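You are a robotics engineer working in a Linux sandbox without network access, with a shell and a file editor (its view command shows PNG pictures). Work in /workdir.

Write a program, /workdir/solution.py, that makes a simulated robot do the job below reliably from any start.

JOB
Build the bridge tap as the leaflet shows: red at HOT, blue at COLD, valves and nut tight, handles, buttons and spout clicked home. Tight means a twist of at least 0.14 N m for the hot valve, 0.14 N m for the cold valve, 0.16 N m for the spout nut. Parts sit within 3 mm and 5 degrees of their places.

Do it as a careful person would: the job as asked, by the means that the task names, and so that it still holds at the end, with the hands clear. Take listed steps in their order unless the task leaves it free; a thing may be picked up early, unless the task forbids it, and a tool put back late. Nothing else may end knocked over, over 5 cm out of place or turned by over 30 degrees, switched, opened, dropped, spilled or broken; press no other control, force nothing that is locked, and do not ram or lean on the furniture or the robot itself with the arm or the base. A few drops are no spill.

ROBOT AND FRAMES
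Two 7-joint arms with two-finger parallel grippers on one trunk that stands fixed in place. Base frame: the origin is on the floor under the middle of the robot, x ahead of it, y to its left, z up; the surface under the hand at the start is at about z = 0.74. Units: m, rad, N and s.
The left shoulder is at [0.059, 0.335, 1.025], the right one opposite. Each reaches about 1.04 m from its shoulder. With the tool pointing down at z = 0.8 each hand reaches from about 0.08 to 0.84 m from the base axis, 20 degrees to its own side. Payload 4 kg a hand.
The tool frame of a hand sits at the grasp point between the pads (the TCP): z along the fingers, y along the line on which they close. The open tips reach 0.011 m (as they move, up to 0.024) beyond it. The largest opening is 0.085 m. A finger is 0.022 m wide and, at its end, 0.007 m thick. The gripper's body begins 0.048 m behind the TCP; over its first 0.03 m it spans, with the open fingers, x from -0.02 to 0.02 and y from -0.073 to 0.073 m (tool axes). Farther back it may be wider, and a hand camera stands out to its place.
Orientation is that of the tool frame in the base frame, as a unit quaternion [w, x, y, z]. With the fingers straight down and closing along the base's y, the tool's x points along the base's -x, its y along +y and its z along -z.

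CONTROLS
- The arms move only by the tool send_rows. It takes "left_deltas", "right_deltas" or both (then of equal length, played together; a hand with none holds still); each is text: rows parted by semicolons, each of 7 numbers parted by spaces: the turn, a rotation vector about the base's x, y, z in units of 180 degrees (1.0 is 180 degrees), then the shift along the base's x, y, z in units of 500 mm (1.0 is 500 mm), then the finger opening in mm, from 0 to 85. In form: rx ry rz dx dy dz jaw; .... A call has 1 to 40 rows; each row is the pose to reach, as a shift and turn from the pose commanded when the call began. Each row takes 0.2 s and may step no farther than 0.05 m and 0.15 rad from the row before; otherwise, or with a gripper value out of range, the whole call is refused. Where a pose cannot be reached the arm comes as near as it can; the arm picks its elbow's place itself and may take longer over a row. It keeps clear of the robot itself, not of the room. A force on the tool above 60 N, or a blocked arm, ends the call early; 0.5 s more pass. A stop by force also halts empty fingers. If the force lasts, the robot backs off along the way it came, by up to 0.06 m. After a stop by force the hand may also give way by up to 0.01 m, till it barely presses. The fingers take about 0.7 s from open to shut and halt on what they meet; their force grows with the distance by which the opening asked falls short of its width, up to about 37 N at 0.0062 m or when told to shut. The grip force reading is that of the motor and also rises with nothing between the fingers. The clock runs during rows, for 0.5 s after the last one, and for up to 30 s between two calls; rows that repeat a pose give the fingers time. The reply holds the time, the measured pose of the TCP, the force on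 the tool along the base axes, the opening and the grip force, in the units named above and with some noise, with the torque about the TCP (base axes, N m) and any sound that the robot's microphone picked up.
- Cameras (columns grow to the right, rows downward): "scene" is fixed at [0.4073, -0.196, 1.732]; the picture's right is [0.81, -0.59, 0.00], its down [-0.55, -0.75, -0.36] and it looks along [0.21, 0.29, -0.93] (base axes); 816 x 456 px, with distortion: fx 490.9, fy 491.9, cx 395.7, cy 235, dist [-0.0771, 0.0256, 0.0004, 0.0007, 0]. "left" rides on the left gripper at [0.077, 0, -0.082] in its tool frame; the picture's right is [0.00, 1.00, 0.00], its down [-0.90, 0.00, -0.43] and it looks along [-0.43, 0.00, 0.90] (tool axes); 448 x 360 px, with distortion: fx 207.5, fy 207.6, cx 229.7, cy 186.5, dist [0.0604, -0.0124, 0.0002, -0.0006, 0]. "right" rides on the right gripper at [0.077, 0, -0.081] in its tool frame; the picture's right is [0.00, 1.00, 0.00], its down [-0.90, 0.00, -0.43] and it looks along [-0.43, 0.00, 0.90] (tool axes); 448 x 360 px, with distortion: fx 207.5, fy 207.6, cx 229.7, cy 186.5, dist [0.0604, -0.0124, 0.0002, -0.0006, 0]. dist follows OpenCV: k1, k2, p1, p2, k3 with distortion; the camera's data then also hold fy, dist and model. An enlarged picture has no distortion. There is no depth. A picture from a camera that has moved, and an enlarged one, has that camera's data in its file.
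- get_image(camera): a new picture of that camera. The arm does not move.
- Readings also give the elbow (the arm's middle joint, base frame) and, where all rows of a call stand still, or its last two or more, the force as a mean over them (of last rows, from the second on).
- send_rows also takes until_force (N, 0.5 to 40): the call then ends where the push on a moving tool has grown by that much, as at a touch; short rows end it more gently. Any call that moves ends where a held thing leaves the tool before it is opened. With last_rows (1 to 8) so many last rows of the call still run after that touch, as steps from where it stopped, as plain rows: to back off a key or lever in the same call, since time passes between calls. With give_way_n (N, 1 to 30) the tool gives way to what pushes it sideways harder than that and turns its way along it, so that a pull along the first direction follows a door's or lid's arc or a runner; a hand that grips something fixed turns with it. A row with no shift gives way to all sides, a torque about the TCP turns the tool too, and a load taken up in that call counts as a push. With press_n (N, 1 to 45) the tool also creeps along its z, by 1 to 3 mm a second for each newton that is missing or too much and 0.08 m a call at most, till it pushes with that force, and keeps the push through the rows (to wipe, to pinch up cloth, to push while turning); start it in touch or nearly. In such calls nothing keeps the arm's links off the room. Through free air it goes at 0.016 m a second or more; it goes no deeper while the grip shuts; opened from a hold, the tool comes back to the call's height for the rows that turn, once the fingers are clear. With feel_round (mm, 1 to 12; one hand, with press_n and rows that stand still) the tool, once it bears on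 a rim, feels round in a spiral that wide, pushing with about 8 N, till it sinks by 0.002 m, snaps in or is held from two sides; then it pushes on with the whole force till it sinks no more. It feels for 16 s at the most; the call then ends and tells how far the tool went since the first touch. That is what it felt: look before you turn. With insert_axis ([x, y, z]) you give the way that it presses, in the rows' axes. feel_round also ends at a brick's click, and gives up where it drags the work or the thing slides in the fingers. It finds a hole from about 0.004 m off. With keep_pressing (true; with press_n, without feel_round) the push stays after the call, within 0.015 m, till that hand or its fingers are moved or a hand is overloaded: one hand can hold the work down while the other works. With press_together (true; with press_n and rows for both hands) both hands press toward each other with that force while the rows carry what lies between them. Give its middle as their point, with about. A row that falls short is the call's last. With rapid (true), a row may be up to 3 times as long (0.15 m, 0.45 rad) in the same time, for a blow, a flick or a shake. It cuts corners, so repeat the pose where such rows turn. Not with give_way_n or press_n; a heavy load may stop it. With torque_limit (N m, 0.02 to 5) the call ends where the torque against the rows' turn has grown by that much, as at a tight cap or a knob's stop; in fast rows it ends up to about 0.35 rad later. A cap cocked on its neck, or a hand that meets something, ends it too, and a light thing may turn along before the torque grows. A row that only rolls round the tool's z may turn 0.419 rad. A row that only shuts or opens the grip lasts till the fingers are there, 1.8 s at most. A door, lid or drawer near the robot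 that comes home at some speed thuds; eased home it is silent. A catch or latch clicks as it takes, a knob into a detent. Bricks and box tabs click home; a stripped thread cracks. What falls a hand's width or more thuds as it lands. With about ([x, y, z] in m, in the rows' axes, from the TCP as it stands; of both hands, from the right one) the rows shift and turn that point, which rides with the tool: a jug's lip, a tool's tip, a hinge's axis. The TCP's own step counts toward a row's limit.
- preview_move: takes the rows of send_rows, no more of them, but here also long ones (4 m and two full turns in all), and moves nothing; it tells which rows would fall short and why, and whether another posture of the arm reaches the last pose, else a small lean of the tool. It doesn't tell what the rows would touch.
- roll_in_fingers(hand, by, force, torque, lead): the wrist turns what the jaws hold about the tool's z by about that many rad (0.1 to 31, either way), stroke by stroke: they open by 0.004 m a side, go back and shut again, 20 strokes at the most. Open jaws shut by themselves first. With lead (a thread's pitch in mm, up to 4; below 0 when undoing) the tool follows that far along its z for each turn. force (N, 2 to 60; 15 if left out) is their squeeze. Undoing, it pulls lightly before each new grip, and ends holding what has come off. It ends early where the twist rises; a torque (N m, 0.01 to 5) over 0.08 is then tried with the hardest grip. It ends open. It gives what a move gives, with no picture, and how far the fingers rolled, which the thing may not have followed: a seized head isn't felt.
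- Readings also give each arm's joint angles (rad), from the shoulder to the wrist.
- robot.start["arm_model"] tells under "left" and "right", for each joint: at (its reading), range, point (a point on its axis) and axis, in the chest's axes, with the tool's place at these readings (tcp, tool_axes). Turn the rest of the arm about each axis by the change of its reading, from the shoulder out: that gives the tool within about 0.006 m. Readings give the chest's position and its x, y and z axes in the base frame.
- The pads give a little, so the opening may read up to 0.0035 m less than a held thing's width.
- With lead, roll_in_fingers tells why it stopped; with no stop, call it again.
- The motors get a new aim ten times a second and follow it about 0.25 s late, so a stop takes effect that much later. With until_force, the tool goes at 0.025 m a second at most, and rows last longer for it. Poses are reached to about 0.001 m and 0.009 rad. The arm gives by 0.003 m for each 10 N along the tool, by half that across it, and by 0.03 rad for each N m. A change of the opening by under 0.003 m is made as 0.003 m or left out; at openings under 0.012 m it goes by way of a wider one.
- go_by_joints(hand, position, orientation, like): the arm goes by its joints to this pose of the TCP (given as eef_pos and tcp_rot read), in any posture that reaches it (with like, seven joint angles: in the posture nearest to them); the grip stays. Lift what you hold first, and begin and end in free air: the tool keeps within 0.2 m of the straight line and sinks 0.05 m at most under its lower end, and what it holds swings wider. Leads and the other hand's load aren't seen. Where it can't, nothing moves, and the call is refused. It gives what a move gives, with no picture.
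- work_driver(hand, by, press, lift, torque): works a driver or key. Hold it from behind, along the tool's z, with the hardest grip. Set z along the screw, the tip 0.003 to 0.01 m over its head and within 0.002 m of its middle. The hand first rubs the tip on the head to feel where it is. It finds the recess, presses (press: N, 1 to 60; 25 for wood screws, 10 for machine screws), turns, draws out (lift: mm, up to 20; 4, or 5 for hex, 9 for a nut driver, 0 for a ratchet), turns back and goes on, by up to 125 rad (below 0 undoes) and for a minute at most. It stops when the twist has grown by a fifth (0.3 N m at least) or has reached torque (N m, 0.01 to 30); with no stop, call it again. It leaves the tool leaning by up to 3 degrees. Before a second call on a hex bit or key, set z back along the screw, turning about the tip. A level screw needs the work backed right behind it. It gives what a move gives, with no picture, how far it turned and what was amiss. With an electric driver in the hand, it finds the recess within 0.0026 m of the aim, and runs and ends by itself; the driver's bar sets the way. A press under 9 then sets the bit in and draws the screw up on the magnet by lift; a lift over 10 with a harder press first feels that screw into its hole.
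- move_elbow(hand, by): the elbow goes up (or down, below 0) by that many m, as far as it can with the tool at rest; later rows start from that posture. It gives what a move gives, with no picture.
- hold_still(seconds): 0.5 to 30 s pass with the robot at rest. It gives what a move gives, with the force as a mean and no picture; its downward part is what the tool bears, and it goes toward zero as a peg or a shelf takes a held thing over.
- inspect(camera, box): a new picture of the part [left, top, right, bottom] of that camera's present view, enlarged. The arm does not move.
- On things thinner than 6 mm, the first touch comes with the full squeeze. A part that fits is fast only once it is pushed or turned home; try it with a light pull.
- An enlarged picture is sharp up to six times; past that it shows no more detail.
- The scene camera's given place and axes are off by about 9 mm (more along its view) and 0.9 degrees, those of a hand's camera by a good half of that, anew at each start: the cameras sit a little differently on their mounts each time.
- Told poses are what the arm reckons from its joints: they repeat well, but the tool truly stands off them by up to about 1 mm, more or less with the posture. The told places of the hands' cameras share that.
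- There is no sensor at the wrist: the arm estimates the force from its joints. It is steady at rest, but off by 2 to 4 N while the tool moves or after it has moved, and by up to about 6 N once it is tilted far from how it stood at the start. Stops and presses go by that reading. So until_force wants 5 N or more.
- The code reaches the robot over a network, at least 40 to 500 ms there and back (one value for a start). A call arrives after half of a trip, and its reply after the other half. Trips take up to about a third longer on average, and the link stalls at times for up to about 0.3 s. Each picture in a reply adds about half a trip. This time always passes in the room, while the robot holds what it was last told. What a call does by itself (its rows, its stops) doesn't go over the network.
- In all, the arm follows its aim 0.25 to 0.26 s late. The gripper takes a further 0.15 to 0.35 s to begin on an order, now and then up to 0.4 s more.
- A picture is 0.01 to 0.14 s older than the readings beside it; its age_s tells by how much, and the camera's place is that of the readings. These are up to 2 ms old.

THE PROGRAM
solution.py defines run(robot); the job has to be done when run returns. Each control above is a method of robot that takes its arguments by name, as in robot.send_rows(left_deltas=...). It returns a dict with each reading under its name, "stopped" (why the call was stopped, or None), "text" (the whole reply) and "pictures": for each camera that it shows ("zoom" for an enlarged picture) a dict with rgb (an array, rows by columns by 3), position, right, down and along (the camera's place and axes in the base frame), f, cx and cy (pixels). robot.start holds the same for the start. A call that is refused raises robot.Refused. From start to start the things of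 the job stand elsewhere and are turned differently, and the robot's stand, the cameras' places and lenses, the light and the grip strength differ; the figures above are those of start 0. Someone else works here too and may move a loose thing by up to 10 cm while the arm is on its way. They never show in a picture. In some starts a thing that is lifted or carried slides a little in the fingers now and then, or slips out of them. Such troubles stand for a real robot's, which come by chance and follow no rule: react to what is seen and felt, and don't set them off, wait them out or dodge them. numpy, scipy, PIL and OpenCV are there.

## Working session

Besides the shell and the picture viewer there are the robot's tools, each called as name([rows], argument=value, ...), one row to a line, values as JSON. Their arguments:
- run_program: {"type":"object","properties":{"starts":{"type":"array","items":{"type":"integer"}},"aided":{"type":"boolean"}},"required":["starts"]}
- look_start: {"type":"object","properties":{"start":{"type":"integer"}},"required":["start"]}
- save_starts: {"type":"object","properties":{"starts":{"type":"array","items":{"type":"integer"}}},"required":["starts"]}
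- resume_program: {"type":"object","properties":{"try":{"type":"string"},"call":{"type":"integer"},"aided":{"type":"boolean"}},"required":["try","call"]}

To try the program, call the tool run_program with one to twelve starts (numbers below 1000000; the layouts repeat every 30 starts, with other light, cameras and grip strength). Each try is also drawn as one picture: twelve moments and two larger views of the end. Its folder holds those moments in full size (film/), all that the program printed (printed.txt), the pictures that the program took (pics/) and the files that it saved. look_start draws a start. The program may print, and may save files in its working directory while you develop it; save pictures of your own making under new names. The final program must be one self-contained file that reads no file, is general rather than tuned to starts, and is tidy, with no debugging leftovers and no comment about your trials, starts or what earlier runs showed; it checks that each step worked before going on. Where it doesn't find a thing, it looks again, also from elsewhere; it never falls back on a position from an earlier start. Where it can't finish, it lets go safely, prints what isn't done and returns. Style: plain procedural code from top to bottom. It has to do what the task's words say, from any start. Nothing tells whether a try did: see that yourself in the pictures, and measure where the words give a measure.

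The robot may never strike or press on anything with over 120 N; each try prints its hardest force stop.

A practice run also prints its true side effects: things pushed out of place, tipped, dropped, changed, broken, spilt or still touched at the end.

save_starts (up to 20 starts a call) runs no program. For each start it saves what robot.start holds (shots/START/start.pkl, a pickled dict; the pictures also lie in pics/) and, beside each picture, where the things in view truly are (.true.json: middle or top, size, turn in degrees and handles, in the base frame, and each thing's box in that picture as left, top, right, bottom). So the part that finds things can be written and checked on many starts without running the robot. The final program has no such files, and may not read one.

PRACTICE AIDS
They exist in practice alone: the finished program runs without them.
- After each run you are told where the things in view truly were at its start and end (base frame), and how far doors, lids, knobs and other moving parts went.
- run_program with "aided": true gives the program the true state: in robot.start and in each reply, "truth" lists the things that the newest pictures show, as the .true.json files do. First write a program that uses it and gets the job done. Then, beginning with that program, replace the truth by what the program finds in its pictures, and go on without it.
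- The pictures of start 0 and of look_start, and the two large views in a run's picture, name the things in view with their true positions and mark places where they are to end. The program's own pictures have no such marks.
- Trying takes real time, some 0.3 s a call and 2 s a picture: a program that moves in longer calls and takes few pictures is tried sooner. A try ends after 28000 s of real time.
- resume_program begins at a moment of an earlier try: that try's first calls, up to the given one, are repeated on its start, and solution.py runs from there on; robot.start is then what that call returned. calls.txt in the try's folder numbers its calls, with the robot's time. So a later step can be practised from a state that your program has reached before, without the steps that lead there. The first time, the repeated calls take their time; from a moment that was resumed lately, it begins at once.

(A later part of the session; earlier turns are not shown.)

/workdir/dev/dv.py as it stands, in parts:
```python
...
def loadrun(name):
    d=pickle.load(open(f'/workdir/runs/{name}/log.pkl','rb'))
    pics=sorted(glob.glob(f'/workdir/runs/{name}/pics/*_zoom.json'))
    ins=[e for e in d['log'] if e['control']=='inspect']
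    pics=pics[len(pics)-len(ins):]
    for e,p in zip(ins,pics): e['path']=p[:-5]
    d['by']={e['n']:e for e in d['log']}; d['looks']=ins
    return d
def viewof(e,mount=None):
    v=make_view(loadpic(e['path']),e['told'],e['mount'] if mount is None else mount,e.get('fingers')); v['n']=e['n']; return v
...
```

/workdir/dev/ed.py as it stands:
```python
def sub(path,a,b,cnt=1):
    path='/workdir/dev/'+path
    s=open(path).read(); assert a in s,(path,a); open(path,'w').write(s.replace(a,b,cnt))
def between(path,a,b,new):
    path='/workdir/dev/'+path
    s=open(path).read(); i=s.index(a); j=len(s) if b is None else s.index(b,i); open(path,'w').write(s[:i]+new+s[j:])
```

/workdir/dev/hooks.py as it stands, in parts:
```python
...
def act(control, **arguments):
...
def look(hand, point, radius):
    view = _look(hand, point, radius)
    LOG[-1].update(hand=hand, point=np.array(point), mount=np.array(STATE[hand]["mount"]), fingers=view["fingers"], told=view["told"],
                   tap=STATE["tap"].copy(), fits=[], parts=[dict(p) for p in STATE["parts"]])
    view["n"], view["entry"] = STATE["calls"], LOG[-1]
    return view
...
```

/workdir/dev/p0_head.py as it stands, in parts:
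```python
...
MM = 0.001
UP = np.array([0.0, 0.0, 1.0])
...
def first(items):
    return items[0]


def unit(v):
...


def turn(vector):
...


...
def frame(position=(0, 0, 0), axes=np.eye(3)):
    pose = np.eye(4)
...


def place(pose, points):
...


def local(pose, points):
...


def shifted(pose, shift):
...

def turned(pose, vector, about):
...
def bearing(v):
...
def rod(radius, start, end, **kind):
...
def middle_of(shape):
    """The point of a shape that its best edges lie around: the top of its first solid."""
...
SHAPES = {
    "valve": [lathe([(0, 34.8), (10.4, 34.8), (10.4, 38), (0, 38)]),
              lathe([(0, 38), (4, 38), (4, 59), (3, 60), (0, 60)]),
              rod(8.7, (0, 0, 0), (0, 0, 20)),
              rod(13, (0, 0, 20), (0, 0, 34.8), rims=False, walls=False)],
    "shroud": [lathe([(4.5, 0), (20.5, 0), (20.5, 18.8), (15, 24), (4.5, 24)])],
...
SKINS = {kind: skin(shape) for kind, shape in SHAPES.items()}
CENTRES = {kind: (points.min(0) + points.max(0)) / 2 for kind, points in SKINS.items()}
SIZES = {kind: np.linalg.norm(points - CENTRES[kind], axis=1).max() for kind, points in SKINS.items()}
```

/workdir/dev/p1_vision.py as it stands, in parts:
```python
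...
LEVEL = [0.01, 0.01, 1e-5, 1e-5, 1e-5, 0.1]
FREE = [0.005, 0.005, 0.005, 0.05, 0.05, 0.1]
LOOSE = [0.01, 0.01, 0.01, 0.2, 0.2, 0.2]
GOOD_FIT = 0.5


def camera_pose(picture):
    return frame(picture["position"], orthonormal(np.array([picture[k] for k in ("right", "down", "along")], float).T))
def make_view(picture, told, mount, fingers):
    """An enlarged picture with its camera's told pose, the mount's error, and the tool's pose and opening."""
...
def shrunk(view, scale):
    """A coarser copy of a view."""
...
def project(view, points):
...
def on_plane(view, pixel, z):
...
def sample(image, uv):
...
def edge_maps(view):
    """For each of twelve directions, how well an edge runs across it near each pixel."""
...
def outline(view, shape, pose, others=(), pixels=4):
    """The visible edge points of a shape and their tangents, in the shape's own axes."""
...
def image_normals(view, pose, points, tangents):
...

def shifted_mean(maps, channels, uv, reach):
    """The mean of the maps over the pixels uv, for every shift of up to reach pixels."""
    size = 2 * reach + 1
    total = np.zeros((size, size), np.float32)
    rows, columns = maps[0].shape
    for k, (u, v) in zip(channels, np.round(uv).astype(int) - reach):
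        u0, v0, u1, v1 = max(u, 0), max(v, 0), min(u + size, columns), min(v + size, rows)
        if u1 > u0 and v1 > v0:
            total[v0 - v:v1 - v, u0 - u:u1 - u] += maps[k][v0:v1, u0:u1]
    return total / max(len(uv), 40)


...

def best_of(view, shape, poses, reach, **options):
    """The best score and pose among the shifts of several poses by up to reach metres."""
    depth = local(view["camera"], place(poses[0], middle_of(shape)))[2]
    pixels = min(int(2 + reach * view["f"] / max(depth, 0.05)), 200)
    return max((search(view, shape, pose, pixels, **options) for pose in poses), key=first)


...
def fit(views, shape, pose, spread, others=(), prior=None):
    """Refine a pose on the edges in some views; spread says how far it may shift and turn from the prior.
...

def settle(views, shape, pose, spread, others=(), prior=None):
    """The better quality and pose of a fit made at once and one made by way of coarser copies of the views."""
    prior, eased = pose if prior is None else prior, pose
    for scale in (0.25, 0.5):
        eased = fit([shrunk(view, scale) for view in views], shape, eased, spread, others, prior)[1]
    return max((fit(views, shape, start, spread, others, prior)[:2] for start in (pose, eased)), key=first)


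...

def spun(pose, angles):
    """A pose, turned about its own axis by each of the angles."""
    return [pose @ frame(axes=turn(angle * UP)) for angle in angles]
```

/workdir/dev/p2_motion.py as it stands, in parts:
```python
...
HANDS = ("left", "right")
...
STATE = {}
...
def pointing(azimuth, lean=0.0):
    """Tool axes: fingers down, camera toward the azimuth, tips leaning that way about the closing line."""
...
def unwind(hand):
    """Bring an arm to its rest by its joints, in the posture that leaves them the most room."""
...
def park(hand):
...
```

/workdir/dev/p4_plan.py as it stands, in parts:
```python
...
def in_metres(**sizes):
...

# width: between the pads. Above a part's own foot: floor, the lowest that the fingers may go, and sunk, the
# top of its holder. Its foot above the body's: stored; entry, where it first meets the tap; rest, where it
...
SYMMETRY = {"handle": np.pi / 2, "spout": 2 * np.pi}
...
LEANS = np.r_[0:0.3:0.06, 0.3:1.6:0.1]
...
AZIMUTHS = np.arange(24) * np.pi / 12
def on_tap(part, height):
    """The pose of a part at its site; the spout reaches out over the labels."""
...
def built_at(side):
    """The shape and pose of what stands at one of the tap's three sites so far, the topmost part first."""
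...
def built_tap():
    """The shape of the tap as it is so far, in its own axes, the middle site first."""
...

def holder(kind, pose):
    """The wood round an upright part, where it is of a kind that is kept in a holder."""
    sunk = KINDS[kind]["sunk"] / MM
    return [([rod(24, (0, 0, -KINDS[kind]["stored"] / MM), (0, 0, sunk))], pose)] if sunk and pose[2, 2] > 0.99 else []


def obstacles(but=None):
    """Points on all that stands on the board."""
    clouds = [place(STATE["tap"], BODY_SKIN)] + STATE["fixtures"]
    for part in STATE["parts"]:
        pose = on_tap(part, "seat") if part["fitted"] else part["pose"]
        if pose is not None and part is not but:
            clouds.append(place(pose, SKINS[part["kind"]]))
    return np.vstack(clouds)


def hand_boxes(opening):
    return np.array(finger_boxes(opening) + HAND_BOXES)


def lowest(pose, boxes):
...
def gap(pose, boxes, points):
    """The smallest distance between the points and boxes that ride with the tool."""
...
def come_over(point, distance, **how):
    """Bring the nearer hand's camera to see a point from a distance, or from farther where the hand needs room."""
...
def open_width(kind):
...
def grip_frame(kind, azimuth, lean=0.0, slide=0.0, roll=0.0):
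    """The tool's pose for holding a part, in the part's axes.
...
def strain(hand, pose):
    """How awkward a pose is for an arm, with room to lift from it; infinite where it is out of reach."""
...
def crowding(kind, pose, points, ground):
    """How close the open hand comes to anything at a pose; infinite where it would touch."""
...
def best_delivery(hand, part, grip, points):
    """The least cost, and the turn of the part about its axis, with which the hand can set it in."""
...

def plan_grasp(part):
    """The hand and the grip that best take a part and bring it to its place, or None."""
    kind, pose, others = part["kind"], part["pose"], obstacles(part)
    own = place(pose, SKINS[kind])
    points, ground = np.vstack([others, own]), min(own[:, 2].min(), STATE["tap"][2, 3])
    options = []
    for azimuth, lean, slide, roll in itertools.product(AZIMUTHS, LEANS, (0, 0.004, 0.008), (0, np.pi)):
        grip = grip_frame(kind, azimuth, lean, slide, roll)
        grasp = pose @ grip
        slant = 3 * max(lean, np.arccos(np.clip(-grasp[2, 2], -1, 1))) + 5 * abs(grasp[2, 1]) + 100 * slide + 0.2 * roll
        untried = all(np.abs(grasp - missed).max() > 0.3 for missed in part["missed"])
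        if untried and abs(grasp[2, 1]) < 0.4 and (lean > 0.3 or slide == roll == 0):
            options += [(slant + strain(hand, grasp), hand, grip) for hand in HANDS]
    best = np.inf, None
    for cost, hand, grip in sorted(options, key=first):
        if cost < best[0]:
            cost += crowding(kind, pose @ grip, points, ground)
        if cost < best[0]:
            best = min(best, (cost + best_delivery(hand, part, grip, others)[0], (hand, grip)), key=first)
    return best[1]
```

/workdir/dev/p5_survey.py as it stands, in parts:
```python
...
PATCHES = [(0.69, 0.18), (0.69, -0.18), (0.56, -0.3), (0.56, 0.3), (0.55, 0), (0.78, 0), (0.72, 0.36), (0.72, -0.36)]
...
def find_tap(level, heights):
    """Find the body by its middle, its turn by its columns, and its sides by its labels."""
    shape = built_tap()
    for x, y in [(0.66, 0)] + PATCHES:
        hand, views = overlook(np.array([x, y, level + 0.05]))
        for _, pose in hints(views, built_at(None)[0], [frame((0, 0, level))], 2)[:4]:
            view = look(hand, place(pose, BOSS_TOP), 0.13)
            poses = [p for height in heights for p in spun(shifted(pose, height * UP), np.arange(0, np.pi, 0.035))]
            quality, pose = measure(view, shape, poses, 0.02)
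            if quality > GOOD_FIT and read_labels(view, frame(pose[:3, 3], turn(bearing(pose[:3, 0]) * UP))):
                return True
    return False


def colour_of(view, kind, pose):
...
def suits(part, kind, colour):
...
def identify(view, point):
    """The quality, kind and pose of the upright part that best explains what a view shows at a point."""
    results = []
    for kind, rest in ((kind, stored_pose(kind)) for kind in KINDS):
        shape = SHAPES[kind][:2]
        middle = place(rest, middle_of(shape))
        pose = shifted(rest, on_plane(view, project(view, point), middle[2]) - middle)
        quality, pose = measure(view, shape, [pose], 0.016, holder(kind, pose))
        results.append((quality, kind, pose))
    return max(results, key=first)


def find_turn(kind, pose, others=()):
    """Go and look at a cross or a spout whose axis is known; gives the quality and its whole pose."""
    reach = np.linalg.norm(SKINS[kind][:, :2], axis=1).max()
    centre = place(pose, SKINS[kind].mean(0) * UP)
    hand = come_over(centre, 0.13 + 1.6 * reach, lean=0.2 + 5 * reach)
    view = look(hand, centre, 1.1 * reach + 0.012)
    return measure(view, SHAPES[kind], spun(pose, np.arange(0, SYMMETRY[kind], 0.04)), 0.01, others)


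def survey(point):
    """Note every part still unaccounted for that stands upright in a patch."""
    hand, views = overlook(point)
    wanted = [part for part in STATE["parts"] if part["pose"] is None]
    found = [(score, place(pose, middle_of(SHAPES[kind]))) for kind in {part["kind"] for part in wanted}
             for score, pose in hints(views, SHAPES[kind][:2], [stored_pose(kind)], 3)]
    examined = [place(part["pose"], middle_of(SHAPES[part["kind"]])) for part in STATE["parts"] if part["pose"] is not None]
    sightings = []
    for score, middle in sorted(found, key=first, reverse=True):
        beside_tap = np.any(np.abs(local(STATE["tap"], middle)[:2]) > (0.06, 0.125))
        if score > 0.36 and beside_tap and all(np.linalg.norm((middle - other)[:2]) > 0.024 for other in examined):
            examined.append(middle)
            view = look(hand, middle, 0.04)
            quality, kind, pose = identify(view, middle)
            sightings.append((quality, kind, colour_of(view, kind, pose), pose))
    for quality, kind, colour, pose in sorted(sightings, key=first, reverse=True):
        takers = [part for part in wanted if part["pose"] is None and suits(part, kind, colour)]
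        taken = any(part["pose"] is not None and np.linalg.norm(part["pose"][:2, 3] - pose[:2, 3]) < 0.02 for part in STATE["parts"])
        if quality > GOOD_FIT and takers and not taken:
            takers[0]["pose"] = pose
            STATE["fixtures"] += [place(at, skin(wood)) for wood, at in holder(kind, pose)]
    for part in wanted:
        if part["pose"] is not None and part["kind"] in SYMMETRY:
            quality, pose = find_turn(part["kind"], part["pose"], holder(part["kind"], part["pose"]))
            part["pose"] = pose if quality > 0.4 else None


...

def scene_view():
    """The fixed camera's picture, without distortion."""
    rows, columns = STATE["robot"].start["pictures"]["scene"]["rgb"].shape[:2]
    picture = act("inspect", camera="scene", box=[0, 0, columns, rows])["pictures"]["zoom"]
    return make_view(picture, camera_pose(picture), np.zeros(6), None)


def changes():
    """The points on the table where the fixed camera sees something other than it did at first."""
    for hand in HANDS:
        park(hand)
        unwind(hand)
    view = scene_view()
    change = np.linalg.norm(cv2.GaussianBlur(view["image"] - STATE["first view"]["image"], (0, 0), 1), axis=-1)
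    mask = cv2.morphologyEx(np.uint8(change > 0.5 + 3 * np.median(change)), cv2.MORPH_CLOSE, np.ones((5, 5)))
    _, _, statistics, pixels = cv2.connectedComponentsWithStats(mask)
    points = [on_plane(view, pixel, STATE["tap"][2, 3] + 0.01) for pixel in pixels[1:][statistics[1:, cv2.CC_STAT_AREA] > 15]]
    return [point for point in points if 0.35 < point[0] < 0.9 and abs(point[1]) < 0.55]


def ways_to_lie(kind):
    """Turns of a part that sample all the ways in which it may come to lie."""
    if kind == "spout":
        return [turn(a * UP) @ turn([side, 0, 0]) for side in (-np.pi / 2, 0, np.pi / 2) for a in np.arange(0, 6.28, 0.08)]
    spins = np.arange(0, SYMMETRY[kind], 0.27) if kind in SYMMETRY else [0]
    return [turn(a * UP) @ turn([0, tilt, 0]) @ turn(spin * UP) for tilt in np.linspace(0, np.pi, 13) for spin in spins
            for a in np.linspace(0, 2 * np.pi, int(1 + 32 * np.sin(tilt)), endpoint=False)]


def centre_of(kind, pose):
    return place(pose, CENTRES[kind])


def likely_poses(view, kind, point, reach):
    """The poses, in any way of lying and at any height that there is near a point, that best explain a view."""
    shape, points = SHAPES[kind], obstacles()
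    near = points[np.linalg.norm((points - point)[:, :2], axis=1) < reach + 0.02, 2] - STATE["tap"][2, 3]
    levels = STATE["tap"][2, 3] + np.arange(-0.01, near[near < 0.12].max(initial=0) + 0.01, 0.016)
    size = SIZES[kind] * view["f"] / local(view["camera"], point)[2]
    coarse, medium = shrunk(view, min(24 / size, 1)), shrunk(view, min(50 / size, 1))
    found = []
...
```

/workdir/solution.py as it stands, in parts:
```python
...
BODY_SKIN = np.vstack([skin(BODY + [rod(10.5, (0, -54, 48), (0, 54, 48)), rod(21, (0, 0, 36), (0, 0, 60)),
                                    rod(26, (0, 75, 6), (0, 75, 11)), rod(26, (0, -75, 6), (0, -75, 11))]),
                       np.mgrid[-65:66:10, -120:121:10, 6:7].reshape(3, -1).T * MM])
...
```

View /workdir/pics/a.png

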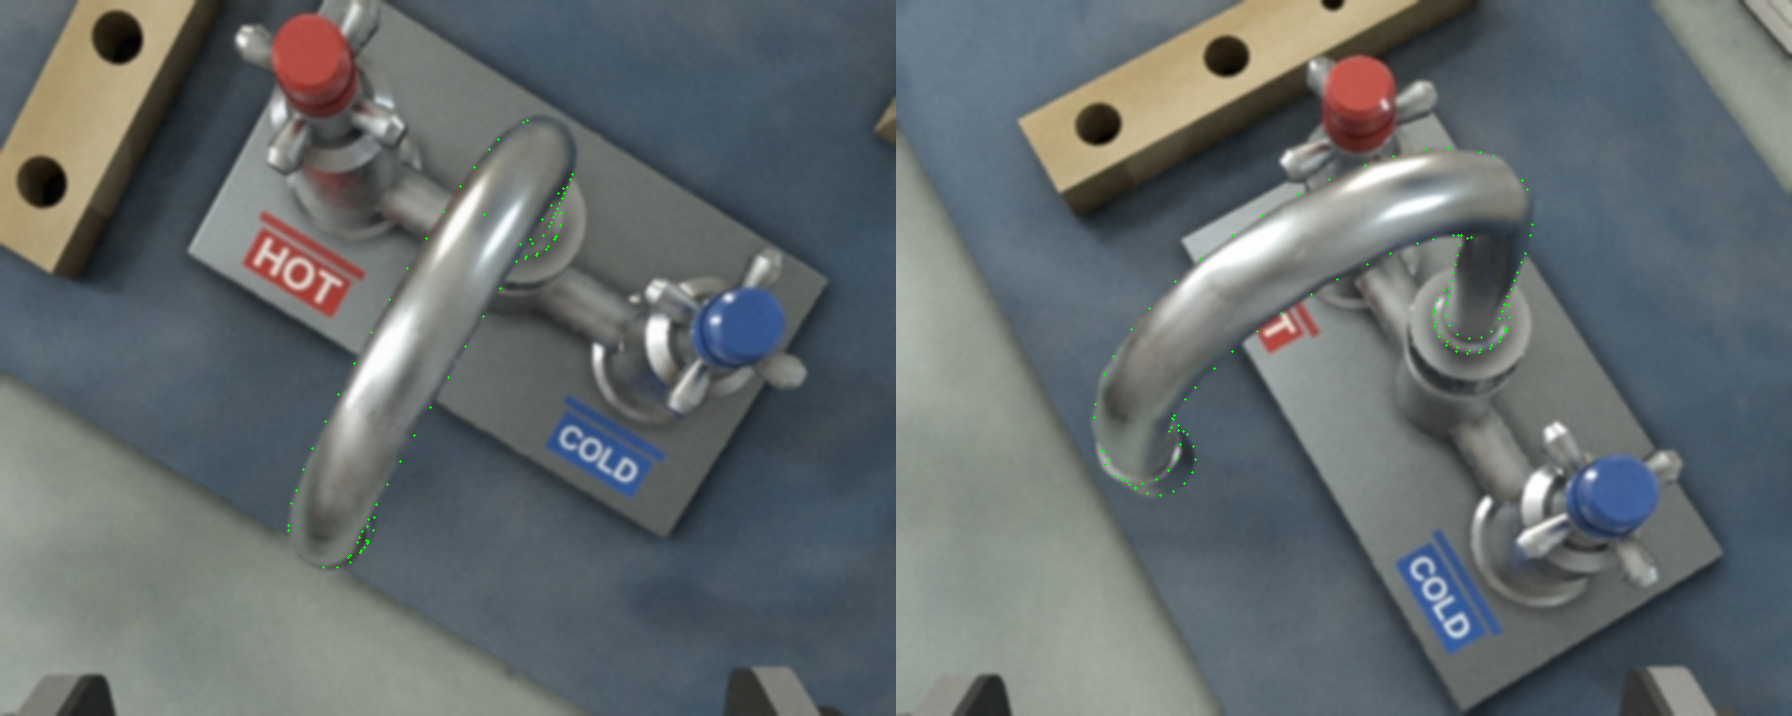

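```bash
cd /workdir; for s in 8 9 10; do echo start $s; grep -E "PART [6-9]|press [1-4]5|snap" runs/017_start$s/printed.txt | cut -c1-130; done
```

```text
start 8
PART 6 handle blue #252 515s
  press 15 foot [] #274 544s right [0.6657, -0.0752, 0.8899] F [-0.8, -2.7, 14.6] w 0.0
   ! #275 546s ['press', 'press'] {'heard': 'snap'}
  press 25 foot [] #275 546s right [0.6654, -0.0753, 0.8888] F [-6.0, -5.4, 24.3] w 0.0
PART 7 handle red #279 549s
  press 15 foot [] #302 583s left [0.666, 0.0754, 0.889] F [-5.5, 3.0, 15.3] w 0.0
  press 25 foot [] #303 585s left [0.6661, 0.0755, 0.8889] F [-8.9, 4.5, 25.5] w 0.0
   ! #304 587s ['press', 'press'] {'heard': 'snap'}
  press 35 foot [] #304 587s left [0.6659, 0.0758, 0.8881] F [-12.5, 5.7, 35.5] w 0.0
PART 8 button blue #308 590s
  press 15 foot [] #329 620s right [0.6658, -0.0762, 0.9] F [-2.5, -3.0, 15.7] w 0.0
   ! #330 622s ['press', 'press'] {'heard': 'snap'}
  press 25 foot [] #330 622s right [0.6657, -0.0761, 0.8988] F [-5.3, -3.7, 23.8] w 0.0
PART 9 button red #334 625s
   ! #348 644s ['let_go', 'unload'] {'heard': 'snap'}
  press 15 foot ['61.5'] #482 935s right [0.6672, -0.0083, 0.8763] F [-0.9, -4.3, 15.3] w 0.0179
   ! #483 937s ['press', 'press'] {'heard': 'snap'}
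  press 25 foot ['60.4'] #483 937s right [0.6677, -0.0089, 0.8751] F [-3.1, -6.3, 24.8] w 0.0179
start 9
PART 6 handle blue #266 530s
  press 15 foot [] #287 561s right [0.6649, -0.0743, 0.8893] F [-1.1, -2.7, 14.5] w 0.0
  press 25 foot [] #288 562s right [0.6649, -0.0742, 0.8891] F [-4.6, -4.3, 24.7] w 0.0
   ! #289 564s ['press', 'press'] {'heard': 'snap'}
  press 35 foot [] #289 564s right [0.6644, -0.074, 0.8881] F [-9.0, -6.8, 35.7] w 0.0
PART 7 handle red #293 568s
  press 15 foot [] #314 603s left [0.665, 0.0739, 0.8896] F [-4.0, 1.4, 14.7] w 0.0
  press 25 foot [] #315 605s left [0.665, 0.0738, 0.8894] F [-7.4, 2.8, 25.1] w 0.0
   ! #316 607s ['press', 'press'] {'heard': 'snap'}
  press 35 foot [] #316 607s left [0.6646, 0.0739, 0.8885] F [-9.7, 3.9, 34.1] w 0.0
PART 8 button blue #320 611s
  press 15 foot [] #341 643s right [0.6649, -0.0739, 0.8992] F [-4.2, -3.0, 14.5] w 0.0
  press 25 foot [] #342 645s right [0.6649, -0.0738, 0.899] F [-8.1, -4.8, 24.6] w 0.0
   ! #343 647s ['press', 'press'] {'heard': 'snap'}
  press 35 foot [] #343 647s right [0.6646, -0.0735, 0.8977] F [-11.5, -7.4, 34.6] w 0.0
PART 9 button red #347 650s
  press 15 foot [] #368 682s left [0.6649, 0.0741, 0.8995] F [-2.1, 0.8, 13.6] w 0.0
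  press 25 foot [] #369 684s left [0.6648, 0.074, 0.8993] F [-5.7, 2.3, 24.8] w 0.0
   ! #370 685s ['press', 'press'] {'heard': 'snap'}
  press 35 foot [] #370 685s left [0.6648, 0.0745, 0.8981] F [-10.2, 4.8, 34.6] w 0.0
  press 15 foot ['61.6'] #398 734s right [0.6666, -0.0071, 0.8763] F [-1.1, -3.9, 15.7] w 0.018
   ! #399 736s ['press', 'press'] {'heard': 'snap'}
  press 25 foot ['60.5'] #399 736s right [0.6674, -0.0075, 0.8752] F [-1.8, -4.6, 24.3] w 0.018
start 10
PART 6 handle blue #237 506s
  press 15 foot [] #258 535s right [0.6653, -0.0753, 0.8896] F [-4.1, -1.6, 15.0] w 0.0
  press 25 foot [] #259 537s right [0.6653, -0.0752, 0.8895] F [-7.6, -3.2, 25.2] w 0.0
   ! #260 539s ['press', 'press'] {'heard': 'snap'}
  press 35 foot [] #260 539s right [0.665, -0.0753, 0.8884] F [-9.0, -4.4, 32.9] w 0.0
PART 7 handle red #264 543s
  press 15 foot [] #300 624s left [0.666, 0.0739, 0.8894] F [-4.1, 1.9, 15.0] w 0.0
  press 25 foot [] #301 626s left [0.6659, 0.0739, 0.8893] F [-6.2, 3.0, 24.7] w 0.0
   ! #302 628s ['press', 'press'] {'heard': 'snap'}
  press 35 foot [] #302 628s left [0.6657, 0.0741, 0.8883] F [-10.1, 5.0, 35.0] w 0.0
PART 8 button blue #306 632s
   ! #327 664s ['press', 'press'] {'heard': 'snap'}
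  press 15 foot [] #327 664s right [0.6651, -0.0747, 0.8983] F [-4.6, -3.7, 14.6] w 0.0
PART 9 button red #331 668s
  press 15 foot [] #352 697s left [0.666, 0.0738, 0.8994] F [-2.0, 2.0, 15.0] w 0.0
   ! #353 699s ['press', 'press'] {'heard': 'snap'}
  press 25 foot [] #353 699s left [0.6657, 0.0742, 0.8983] F [-5.2, 3.3, 24.5] w 0.0
```

```bash
cd /workdir; cp -r dev/p[0-9]_*.py dev/old/ 2>/dev/null; cat > dev/e1.py <<'E'
exec(open('/workdir/dev/ed.py').read())
# ---------------- vision
sub('p1_vision.py','GOOD_FIT = 0.5\n','GOOD_FIT = 0.5\nSURE_FIT = 0.72\nHOP = np.array([0.002, 0.002, 0.002, 0.035, 0.035, 0.035])\n')
between('p1_vision.py','def shifted_mean','def best_of','''def shift_scores(view, shape, pose, others, reach):
    """How well an outline lies on the edges of a view, for every shift of up to reach pixels."""
    uv, _, across = image_normals(view, pose, *outline(view, shape, pose, others))
    channels = np.round(np.arctan2(across[:, 1], across[:, 0]) * 12 / np.pi).astype(int) % 12
    maps, size = edge_maps(view), 2 * reach + 1
    total = np.zeros((size, size), np.float32)
    rows, columns = maps[0].shape
    for k, (u, v) in zip(channels, np.round(uv).astype(int) - reach):
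        u0, v0, u1, v1 = max(u, 0), max(v, 0), min(u + size, columns), min(v + size, rows)
        if u1 > u0 and v1 > v0:
            total[v0 - v:v1 - v, u0 - u:u1 - u] += maps[k][v0:v1, u0:u1]
    return total / max(len(uv), 40)


def search(view, shape, pose, reach, others=(), level=True):
    """The best score and pose among the shifts of a pose by up to reach pixels."""
    score = shift_scores(view, shape, pose, others, reach)
    v, u = np.unravel_index(score.argmax(), score.shape)
    middle = place(pose, middle_of(shape))
    pixel = project(view, middle) + [u - reach, v - reach]
    if level:
        spot = on_plane(view, pixel, middle[2])
    else:
        depth = local(view["camera"], middle)[2]
        spot = place(view["camera"], np.append((pixel - view["middle"]) / view["f"], 1) * depth)
    return float(score[v, u]), shifted(pose, spot - middle)


def search_together(views, shape, pose, shifts, pixels):
    """The best score and pose among a table of shifts, which move the outline in each view by its table of pixels."""
    reach = int(np.abs(pixels).max()) + 2
    score = sum(sample(shift_scores(view, shape, pose, (), reach), uv + reach) for view, uv in zip(views, pixels))
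    return float(score.max()), shifted(pose, shifts.reshape(-1, 3)[score.argmax()])


''')
between('p1_vision.py','def settle(views','def spun','''def fit_hard(views, shape, pose, spread, others=(), prior=None):
    """Fit; where that is poor, also by way of coarser copies of the views, and from poses round the best so far."""
    prior = pose if prior is None else prior
    best = fit(views, shape, pose, spread, others, prior)[:2]
    if best[0] < SURE_FIT:
        for scale in (0.25, 0.5):
            pose = fit([shrunk(view, scale) for view in views], shape, pose, spread, others, prior)[1]
        best = max(best, fit(views, shape, pose, spread, others, prior)[:2], key=first)
    for hop in np.vstack([np.diag(HOP), -np.diag(HOP)] * 2):
        if 0.25 < best[0] < SURE_FIT:
            pose = shifted(turned(best[1], hop[3:], place(best[1], middle_of(shape))), hop[:3])
            best = max(best, fit(views, shape, pose, spread, others, prior)[:2], key=first)
    return best


def measure(views, shape, poses, reach, others=(), effort=fit_hard):
    """The quality and pose of a thing that lies about as in one of the poses, as high and as tilted unless plainly not."""
    pose = best_of(views[-1], shape, poses, reach, others=others)[1]
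    level = fit(views, shape, pose, LEVEL, others)[:2]
    free = (effort if level[0] < SURE_FIT else fit)(views, shape, pose, FREE, others)[:2]
    return free if free[0] > level[0] + 0.12 else level


''')
# ---------------- plan
between('p4_plan.py','# width: between','LEAFLET','''# width: between the pads. Above a part's own foot: floor, the lowest that the fingers may go; hem, the highest
# that they may go from below; sunk, the top of its holder. Its foot above the body's: stored; entry, where it
# first meets the tap; rest, where it comes to lie; seat, where it is home.
KINDS = {
    "valve": in_metres(width=(20, 29), floor=24, hem=34, sunk=20, stored=2, entry=62, rest=49, seat=42),
    "shroud": in_metres(width=(37, 43), floor=5, hem=18, sunk=0, stored=0, entry=102, rest=62, seat=62),
    "ring": in_metres(width=(38, 44), floor=1.8, hem=6.2, sunk=0, stored=0, entry=83, rest=66, seat=66),
    "nut": in_metres(width=(37, 43), floor=4, hem=13, sunk=0, stored=0, entry=83, rest=79.5, seat=74),
    "handle": in_metres(width=(20, 26), floor=17.5, hem=6, sunk=0, stored=0, entry=102, rest=89.5, seat=88),
    "button": in_metres(width=(18, 24), floor=7.8, hem=13.5, sunk=6, stored=16, entry=114, rest=109.5, seat=108),
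    "spout": in_metres(width=(14, 21), floor=38, hem=80, sunk=30, stored=0, entry=90, rest=62, seat=60),
}
''')
between('p4_plan.py','def holder','def hand_boxes','''def holder(kind, pose):
    """The wood round a part that stands in a holder."""
    sunk, stored = KINDS[kind]["sunk"], KINDS[kind]["stored"]
    inside = sunk and pose[2, 2] > 0.99 and abs(pose[2, 3] - STATE["tap"][2, 3] - stored) < 0.005
    return [([rod(24, (0, 0, -stored / MM), (0, 0, sunk / MM))], pose)] if inside else []


def obstacles(but=None):
    """Points on all that stands on the board; a lost part is taken to be where it was last."""
    clouds = [place(STATE["tap"], BODY_SKIN)] + STATE["fixtures"]
    for part in STATE["parts"]:
        pose = on_tap(part, "seat") if part["fitted"] else part["last"] if part["pose"] is None else part["pose"]
        if pose is not None and part is not but:
            clouds.append(place(pose, SKINS[part["kind"]]))
    return np.vstack(clouds)


''')
between('p4_plan.py','def plan_grasp',None,'''def grasp_options(part, flip, liking):
    """The cost, hand and grip of each way to take a part, from its top or, flipped, from its foot; cheapest first."""
    options = []
    for azimuth, lean, slide, roll in itertools.product(AZIMUTHS, LEANS, (0, 0.004, 0.008), (0, np.pi)):
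        grip = flip @ grip_frame(part["kind"], azimuth, lean, slide, roll)
        grasp = part["pose"] @ grip
        untried = all(np.abs(grasp - missed).max() > 0.3 for missed in part["missed"])
        if untried and abs(grasp[2, 1]) < 0.4 and (lean > 0.3 or slide == roll == 0):
            slant = liking * max(lean, np.arccos(np.clip(-grasp[2, 2], -1, 1)))
            cost = slant + 5 * abs(grasp[2, 1]) + 100 * slide + 0.2 * roll
            options += [(cost + strain(hand, grasp), hand, grip) for hand in HANDS]
    return sorted(options, key=first)


def plan_grasp(part, deliver=True):
    """The hand and the grip that best take a part, or None: to bring it to its place, or else to lay it better."""
    kind, pose, others = part["kind"], part["pose"], obstacles(part)
    own = place(pose, SKINS[kind])
    points, ground = np.vstack([others, own]), min(own[:, 2].min(), STATE["tap"][2, 3])
    if deliver or not upturned(pose):
        options = grasp_options(part, np.eye(4), 3)
    else:
        options = grasp_options(part, frame((KINDS[kind]["floor"] + KINDS[kind]["hem"]) * UP, turn([np.pi, 0, 0])), -3)
    best = np.inf, None
    for cost, hand, grip in options:
        if cost < best[0]:
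            cost += crowding(kind, pose @ grip, points, ground)
        if cost < best[0]:
            best = min(best, (cost + (deliver and best_delivery(hand, part, grip, others)[0]), (hand, grip)), key=first)
    return best[1]


def upturned(pose):
    return pose[2, 2] < -0.4


def free_spots(points):
    """The roomiest spots of the board, among those half way between the places where things stood."""
    spots = [(a + b) / 2 for a, b in itertools.combinations(STATE["homes"], 2)]
    return sorted(spots, key=lambda spot: -np.linalg.norm(points[:, :2] - spot[:2], axis=1).min())[:12]


def plan_release(hand, part):
    """The tool's pose for laying the held part on a free spot: as it lay, or as near upright as can be if upturned."""
    kind, points, ground = part["kind"], obstacles(part), STATE["tap"][2, 3]
    boxes, cloud = hand_boxes(open_width(kind)), place(part["held"], SKINS[kind])
    wanted = 0 if upturned(part["pose"]) else np.arccos(np.clip(part["pose"][2, 2], -1, 1))
    options = []
    for azimuth, lean in itertools.product(AZIMUTHS, np.arange(-0.9, 1.5, 0.05)):
        pose = frame(axes=pointing(azimuth, lean))
        bottom = place(pose, cloud)[:, 2].min()
        clear = min(bottom, lowest(pose, boxes), lowest(pose, boxes[2:3]) - 0.007, lowest(pose, boxes[5:]) - 0.007)
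        tilt = np.arccos(np.clip((pose @ part["held"])[2, 2], -1, 1))
        pose = shifted(pose, (ground + 0.002 - clear) * UP - place(pose, cloud.mean(0)) * [1, 1, 0])
        options.append((6 * abs(tilt - wanted) + 100 * (bottom - clear), pose))
    best, spots = (np.inf, None), free_spots(points)
    for (cost, pose), (rank, spot) in itertools.product(sorted(options, key=first), enumerate(spots)):
        pose = shifted(pose, spot * [1, 1, 0])
        if cost < best[0]:
            cost += 0.03 * rank + strain(hand, pose)
        if cost < best[0] and gap(pose, np.array([[cloud.min(0), cloud.max(0)]]), points) > 0.005:
            best = min(best, (cost + crowding(kind, pose, points, ground), pose), key=first)
    return best[1]
''')
# ---------------- survey
sub('p5_survey.py','quality, pose = measure(view, shape, poses, 0.02)','quality, pose = measure([view], shape, poses, 0.02, effort=fit)')
sub('p5_survey.py','measure(view, shape, [pose], 0.016, holder(kind, pose))','measure([view], shape, [pose], 0.016, holder(kind, pose), fit)')
sub('p5_survey.py','return measure(view, SHAPES[kind], spun','return measure([view], SHAPES[kind], spun')
sub('p5_survey.py','''            takers[0]["pose"] = pose
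''','''            takers[0]["pose"] = pose
            STATE["homes"].append(pose[:3, 3])
''')
between('p5_survey.py','def scene_view',None,'''def scene_view():
    """The fixed camera's picture, without distortion, with both arms at rest."""
    for hand in HANDS:
        park(hand)
        unwind(hand)
    rows, columns = STATE["robot"].start["pictures"]["scene"]["rgb"].shape[:2]
    picture = act("inspect", camera="scene", box=[0, 0, columns, rows])["pictures"]["zoom"]
    return make_view(picture, camera_pose(picture), np.zeros(6), None)


def changes(before, view):
    """The points on the table where two of the fixed camera's views differ."""
    change = np.linalg.norm(cv2.GaussianBlur(view["image"] - before["image"], (0, 0), 1), axis=-1)
    mask = cv2.morphologyEx(np.uint8(change > 0.5 + 3 * np.median(change)), cv2.MORPH_CLOSE, np.ones((3, 3)))
    _, _, statistics, pixels = cv2.connectedComponentsWithStats(mask)
    points = [on_plane(view, pixel, STATE["tap"][2, 3] + 0.015) for pixel in pixels[1:][statistics[1:, cv2.CC_STAT_AREA] > 12]]
    return [point for point in points if 0.3 < point[0] < 0.95 and abs(point[1]) < 0.55]


def ways_to_lie(kind):
    """Turns of a part that sample all the ways in which it may come to lie."""
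    if kind == "spout":
        return [turn(a * UP) @ turn([side, 0, 0]) for side in (-1.57, -1.2, 0, 1.2, 1.57) for a in np.arange(0, 6.28, 0.1)]
    spins = np.arange(0, SYMMETRY[kind], 0.27) if kind in SYMMETRY else [0]
    return [turn(a * UP) @ turn([0, tilt, 0]) @ turn(spin * UP) for tilt in np.linspace(0, np.pi, 13) for spin in spins
            for a in np.linspace(0, 2 * np.pi, int(1 + 26 * np.sin(tilt)), endpoint=False)]


def centre_of(kind, pose):
    return place(pose, CENTRES[kind])


def likely_poses(views, kind, point, reach):
    """The poses, in any way of lying and at any height that there is near a point, that best explain some views."""
    shape, points, ground = SHAPES[kind], obstacles(), STATE["tap"][2, 3]
    near = points[np.linalg.norm((points - point)[:, :2], axis=1) < reach + 0.01, 2] - ground
    step = min(SIZES[kind] / 22, 2.5 * MM)
    coarse = [shrunk(view, min(local(view["camera"], point)[2] / view["f"] / step, 1)) for view in views]
    shifts = np.moveaxis(np.mgrid[-reach:reach:step, -reach:reach:step, -0.015:0.016:1.5 * step], 0, -1)
    shifts = shifts.reshape(len(shifts), -1, 3)
    found = []
    for level in ground + np.arange(0.002, min(near.max(initial=0), 0.11) + 0.015, 0.03):
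        centre = np.append(point[:2], level + CENTRES[kind][2])
        pixels = np.array([project(view, centre + shifts) - project(view, centre) for view in coarse])
        for axes in ways_to_lie(kind):
            foot = np.append((point - axes @ CENTRES[kind])[:2], level - (SKINS[kind] @ axes[2]).min())
            found.append(search_together(coarse, shape, frame(foot, axes), shifts, pixels))
    found.sort(key=first, reverse=True)
    upright = [pose for _, pose in found if pose[2, 2] > 0.95]
    return upright[:6] + [pose for _, pose in found if pose[2, 2] <= 0.95][:40]


def accounted_for(kind, pose):
    """Whether the body or another part is known to be where this one seems to be."""
    shapes = [built_at(side) for side in STATE["sites"]]
    shapes += [(SHAPES[part["kind"]], part["pose"]) for part in STATE["parts"] if part["pose"] is not None]
    marks = [place(pose, middle_of(SHAPES[kind])), pose[:3, 3]]
    return any(np.linalg.norm((place(at, middle_of(shape)) - mark) * [1, 1, 0.7]) < 0.004 for shape, at in shapes for mark in marks)


def may_be(part, view, pose):
    """Whether a thing at a pose can be this part."""
    shows_top = unit(view["camera"][:3, 3] - pose[:3, 3]) @ pose[:3, 2] > 0.7
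    return not accounted_for(part["kind"], pose) and (not shows_top or suits(part, part["kind"], colour_of(view, part["kind"], pose)))


def two_views(point, distance, radius):
    """Views of a point from aslant and from above."""
    return [look(come_over(point, distance, lean=lean, aside=aside * np.sign(point[1])), point, radius)
            for lean, aside in ((0.8, 0.4), (0.1, 0))]


def best_pose(views, part, poses):
    """The quality and pose that come of fitting a part to some views from several poses."""
    kind, tap = part["kind"], [(built_tap(), STATE["tap"])]
    for scale, keep, effort in ((0.5, 8, fit), (1, 2, fit), (1, 1, fit_hard)):
        copies = [shrunk(view, scale) for view in views]
        found = [effort(copies, SHAPES[kind], pose, LOOSE, tap + holder(kind, pose))[:2] for pose in poses]
        found = sorted((f for f in found if may_be(part, views[-1], f[1])), key=first, reverse=True)[:keep]
        poses = [pose for _, pose in found]
    return found[0] if found else (0, None)


def locate(part, point):
    """Look for a part that lies near a point in any way; gives its pose or None."""
    kind, size = part["kind"], SIZES[part["kind"]]
    reach = 0.03 + 0.4 * size
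    views = two_views(point, 0.2 + size, size + reach + 0.01)
    poses = likely_poses(views, kind, point, reach)
    quality, pose = best_pose(views, part, poses)
    if quality < 0.4:
        return None
    point = centre_of(kind, pose)
    views = two_views(point, 0.16 + size, size + 0.012)
    quality, pose = best_pose(views, part, [pose] + ([] if quality > SURE_FIT else likely_poses(views, kind, point, 0.012)))
    return pose if quality > GOOD_FIT else None


def places_to_look(part):
    """Where a missing part may be: where it was last, where the table has changed, and all over the table."""
    last = STATE["tap"][:3, 3] if part["last"] is None else centre_of(part["kind"], part["last"])
    yield last
    view, seen = scene_view(), []
    for before in STATE["scenes"][-1], STATE["scenes"][0]:
        for point in sorted(changes(before, view), key=lambda point: np.linalg.norm((point - last)[:2]))[:8]:
            if all(np.linalg.norm(point - other) > 0.015 for other in seen):
                seen.append(point)
                yield point
    for x, y in [last[:2]] + PATCHES:
        survey(np.array([x, y, STATE["tap"][2, 3] + 0.02]))
        if part["pose"] is not None:
            yield centre_of(part["kind"], part["pose"])


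def find_again(part):
    for point in places_to_look(part):
        if part["pose"] is None:
            part["pose"] = locate(part, point)
        if part["pose"] is not None:
            return True
    return False
''')
E
python3 dev/e1.py
cat > dev/t10.py <<'E'
exec(open('/workdir/dev/dv.py').read())
def say(pose):
    return "none" if pose is None else "%s tilt %.1f>%.0f yaw %.1f" % ((pose[:3, 3] * 1e3).round(1), np.degrees(np.arccos(np.clip(pose[2, 2], -1, 1))), np.degrees(bearing(pose[:3, 2])) * (abs(pose[2, 2]) < 0.99998), np.degrees(bearing(pose[:3, 0])))
for name,pairs,k in (('017_start5',((69,67),(77,75),(81,79)),0),('017_start8',((389,387),(395,393),(403,401)),10),('017_start10',((381,379),(389,387),(393,391)),10)):
    d=loadrun(name); STATE.update(d['state'])
    for ns in pairs:
        es=[d['by'][n] for n in ns]; vs=[viewof(e) for e in es]
        STATE['tap']=es[0]['tap']; STATE['parts']=[dict(p,last=None) for p in es[0]['parts']]; part=STATE['parts'][k]
        t=time.time(); point=es[1]['point']
        poses=likely_poses(vs,part['kind'],point,0.03+0.4*SIZES[part['kind']]); t1=time.time()
        q,pose=best_pose(vs,part,poses)
        print(name,ns,point,'%.2f'%q,say(pose),'%.1f+%.1fs'%(t1-t,time.time()-t1))
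E
python3 dev/t10.py
```

```text
017_start5 (69, 67) [0.624  0.0863 0.7672] 0.47 [669.2  73.6 793.9] tilt 79.3>176 yaw -179.7 2.6+3.0s
017_start5 (77, 75) [0.6278 0.1008 0.7612] 0.78 [632.1 108.7 762.6] tilt 0.3>0 yaw -0.0 2.4+2.2s
017_start5 (81, 79) [0.654  0.1729 0.7612] 0.44 [648.5 132.8 790.5] tilt 106.7>78 yaw -97.2 1.4+2.6s
017_start8 (389, 387) [ 0.8239 -0.0749  0.8258] 0.80 [ 820.1 -130.4  753. ] tilt 1.6>72 yaw 89.5 4.8+3.6s
017_start8 (395, 393) [ 0.8199 -0.0742  0.8278] 0.81 [ 819.6 -130.5  753.6] tilt 1.6>69 yaw 89.6 4.6+3.7s
017_start8 (403, 401) [ 0.8538 -0.0513  0.7611] 0.75 [ 819.8 -131.1  753.9] tilt 2.0>79 yaw 89.5 5.0+4.4s
017_start10 (381, 379) [0.6118 0.0002 0.8895] 0.41 [743.7  28.3 854.5] tilt 87.6>-177 yaw -87.3 8.6+7.5s
017_start10 (389, 387) [ 0.5988 -0.0511  0.7611] 0.50 [666.1  -1.  813. ] tilt 3.2>123 yaw 175.9 12.1+8.5s
017_start10 (393, 391) [0.6606 0.0217 0.7611] 0.39 [593.6 -73.2 767.5] tilt 69.7>8 yaw 98.7 12.7+8.3s
```

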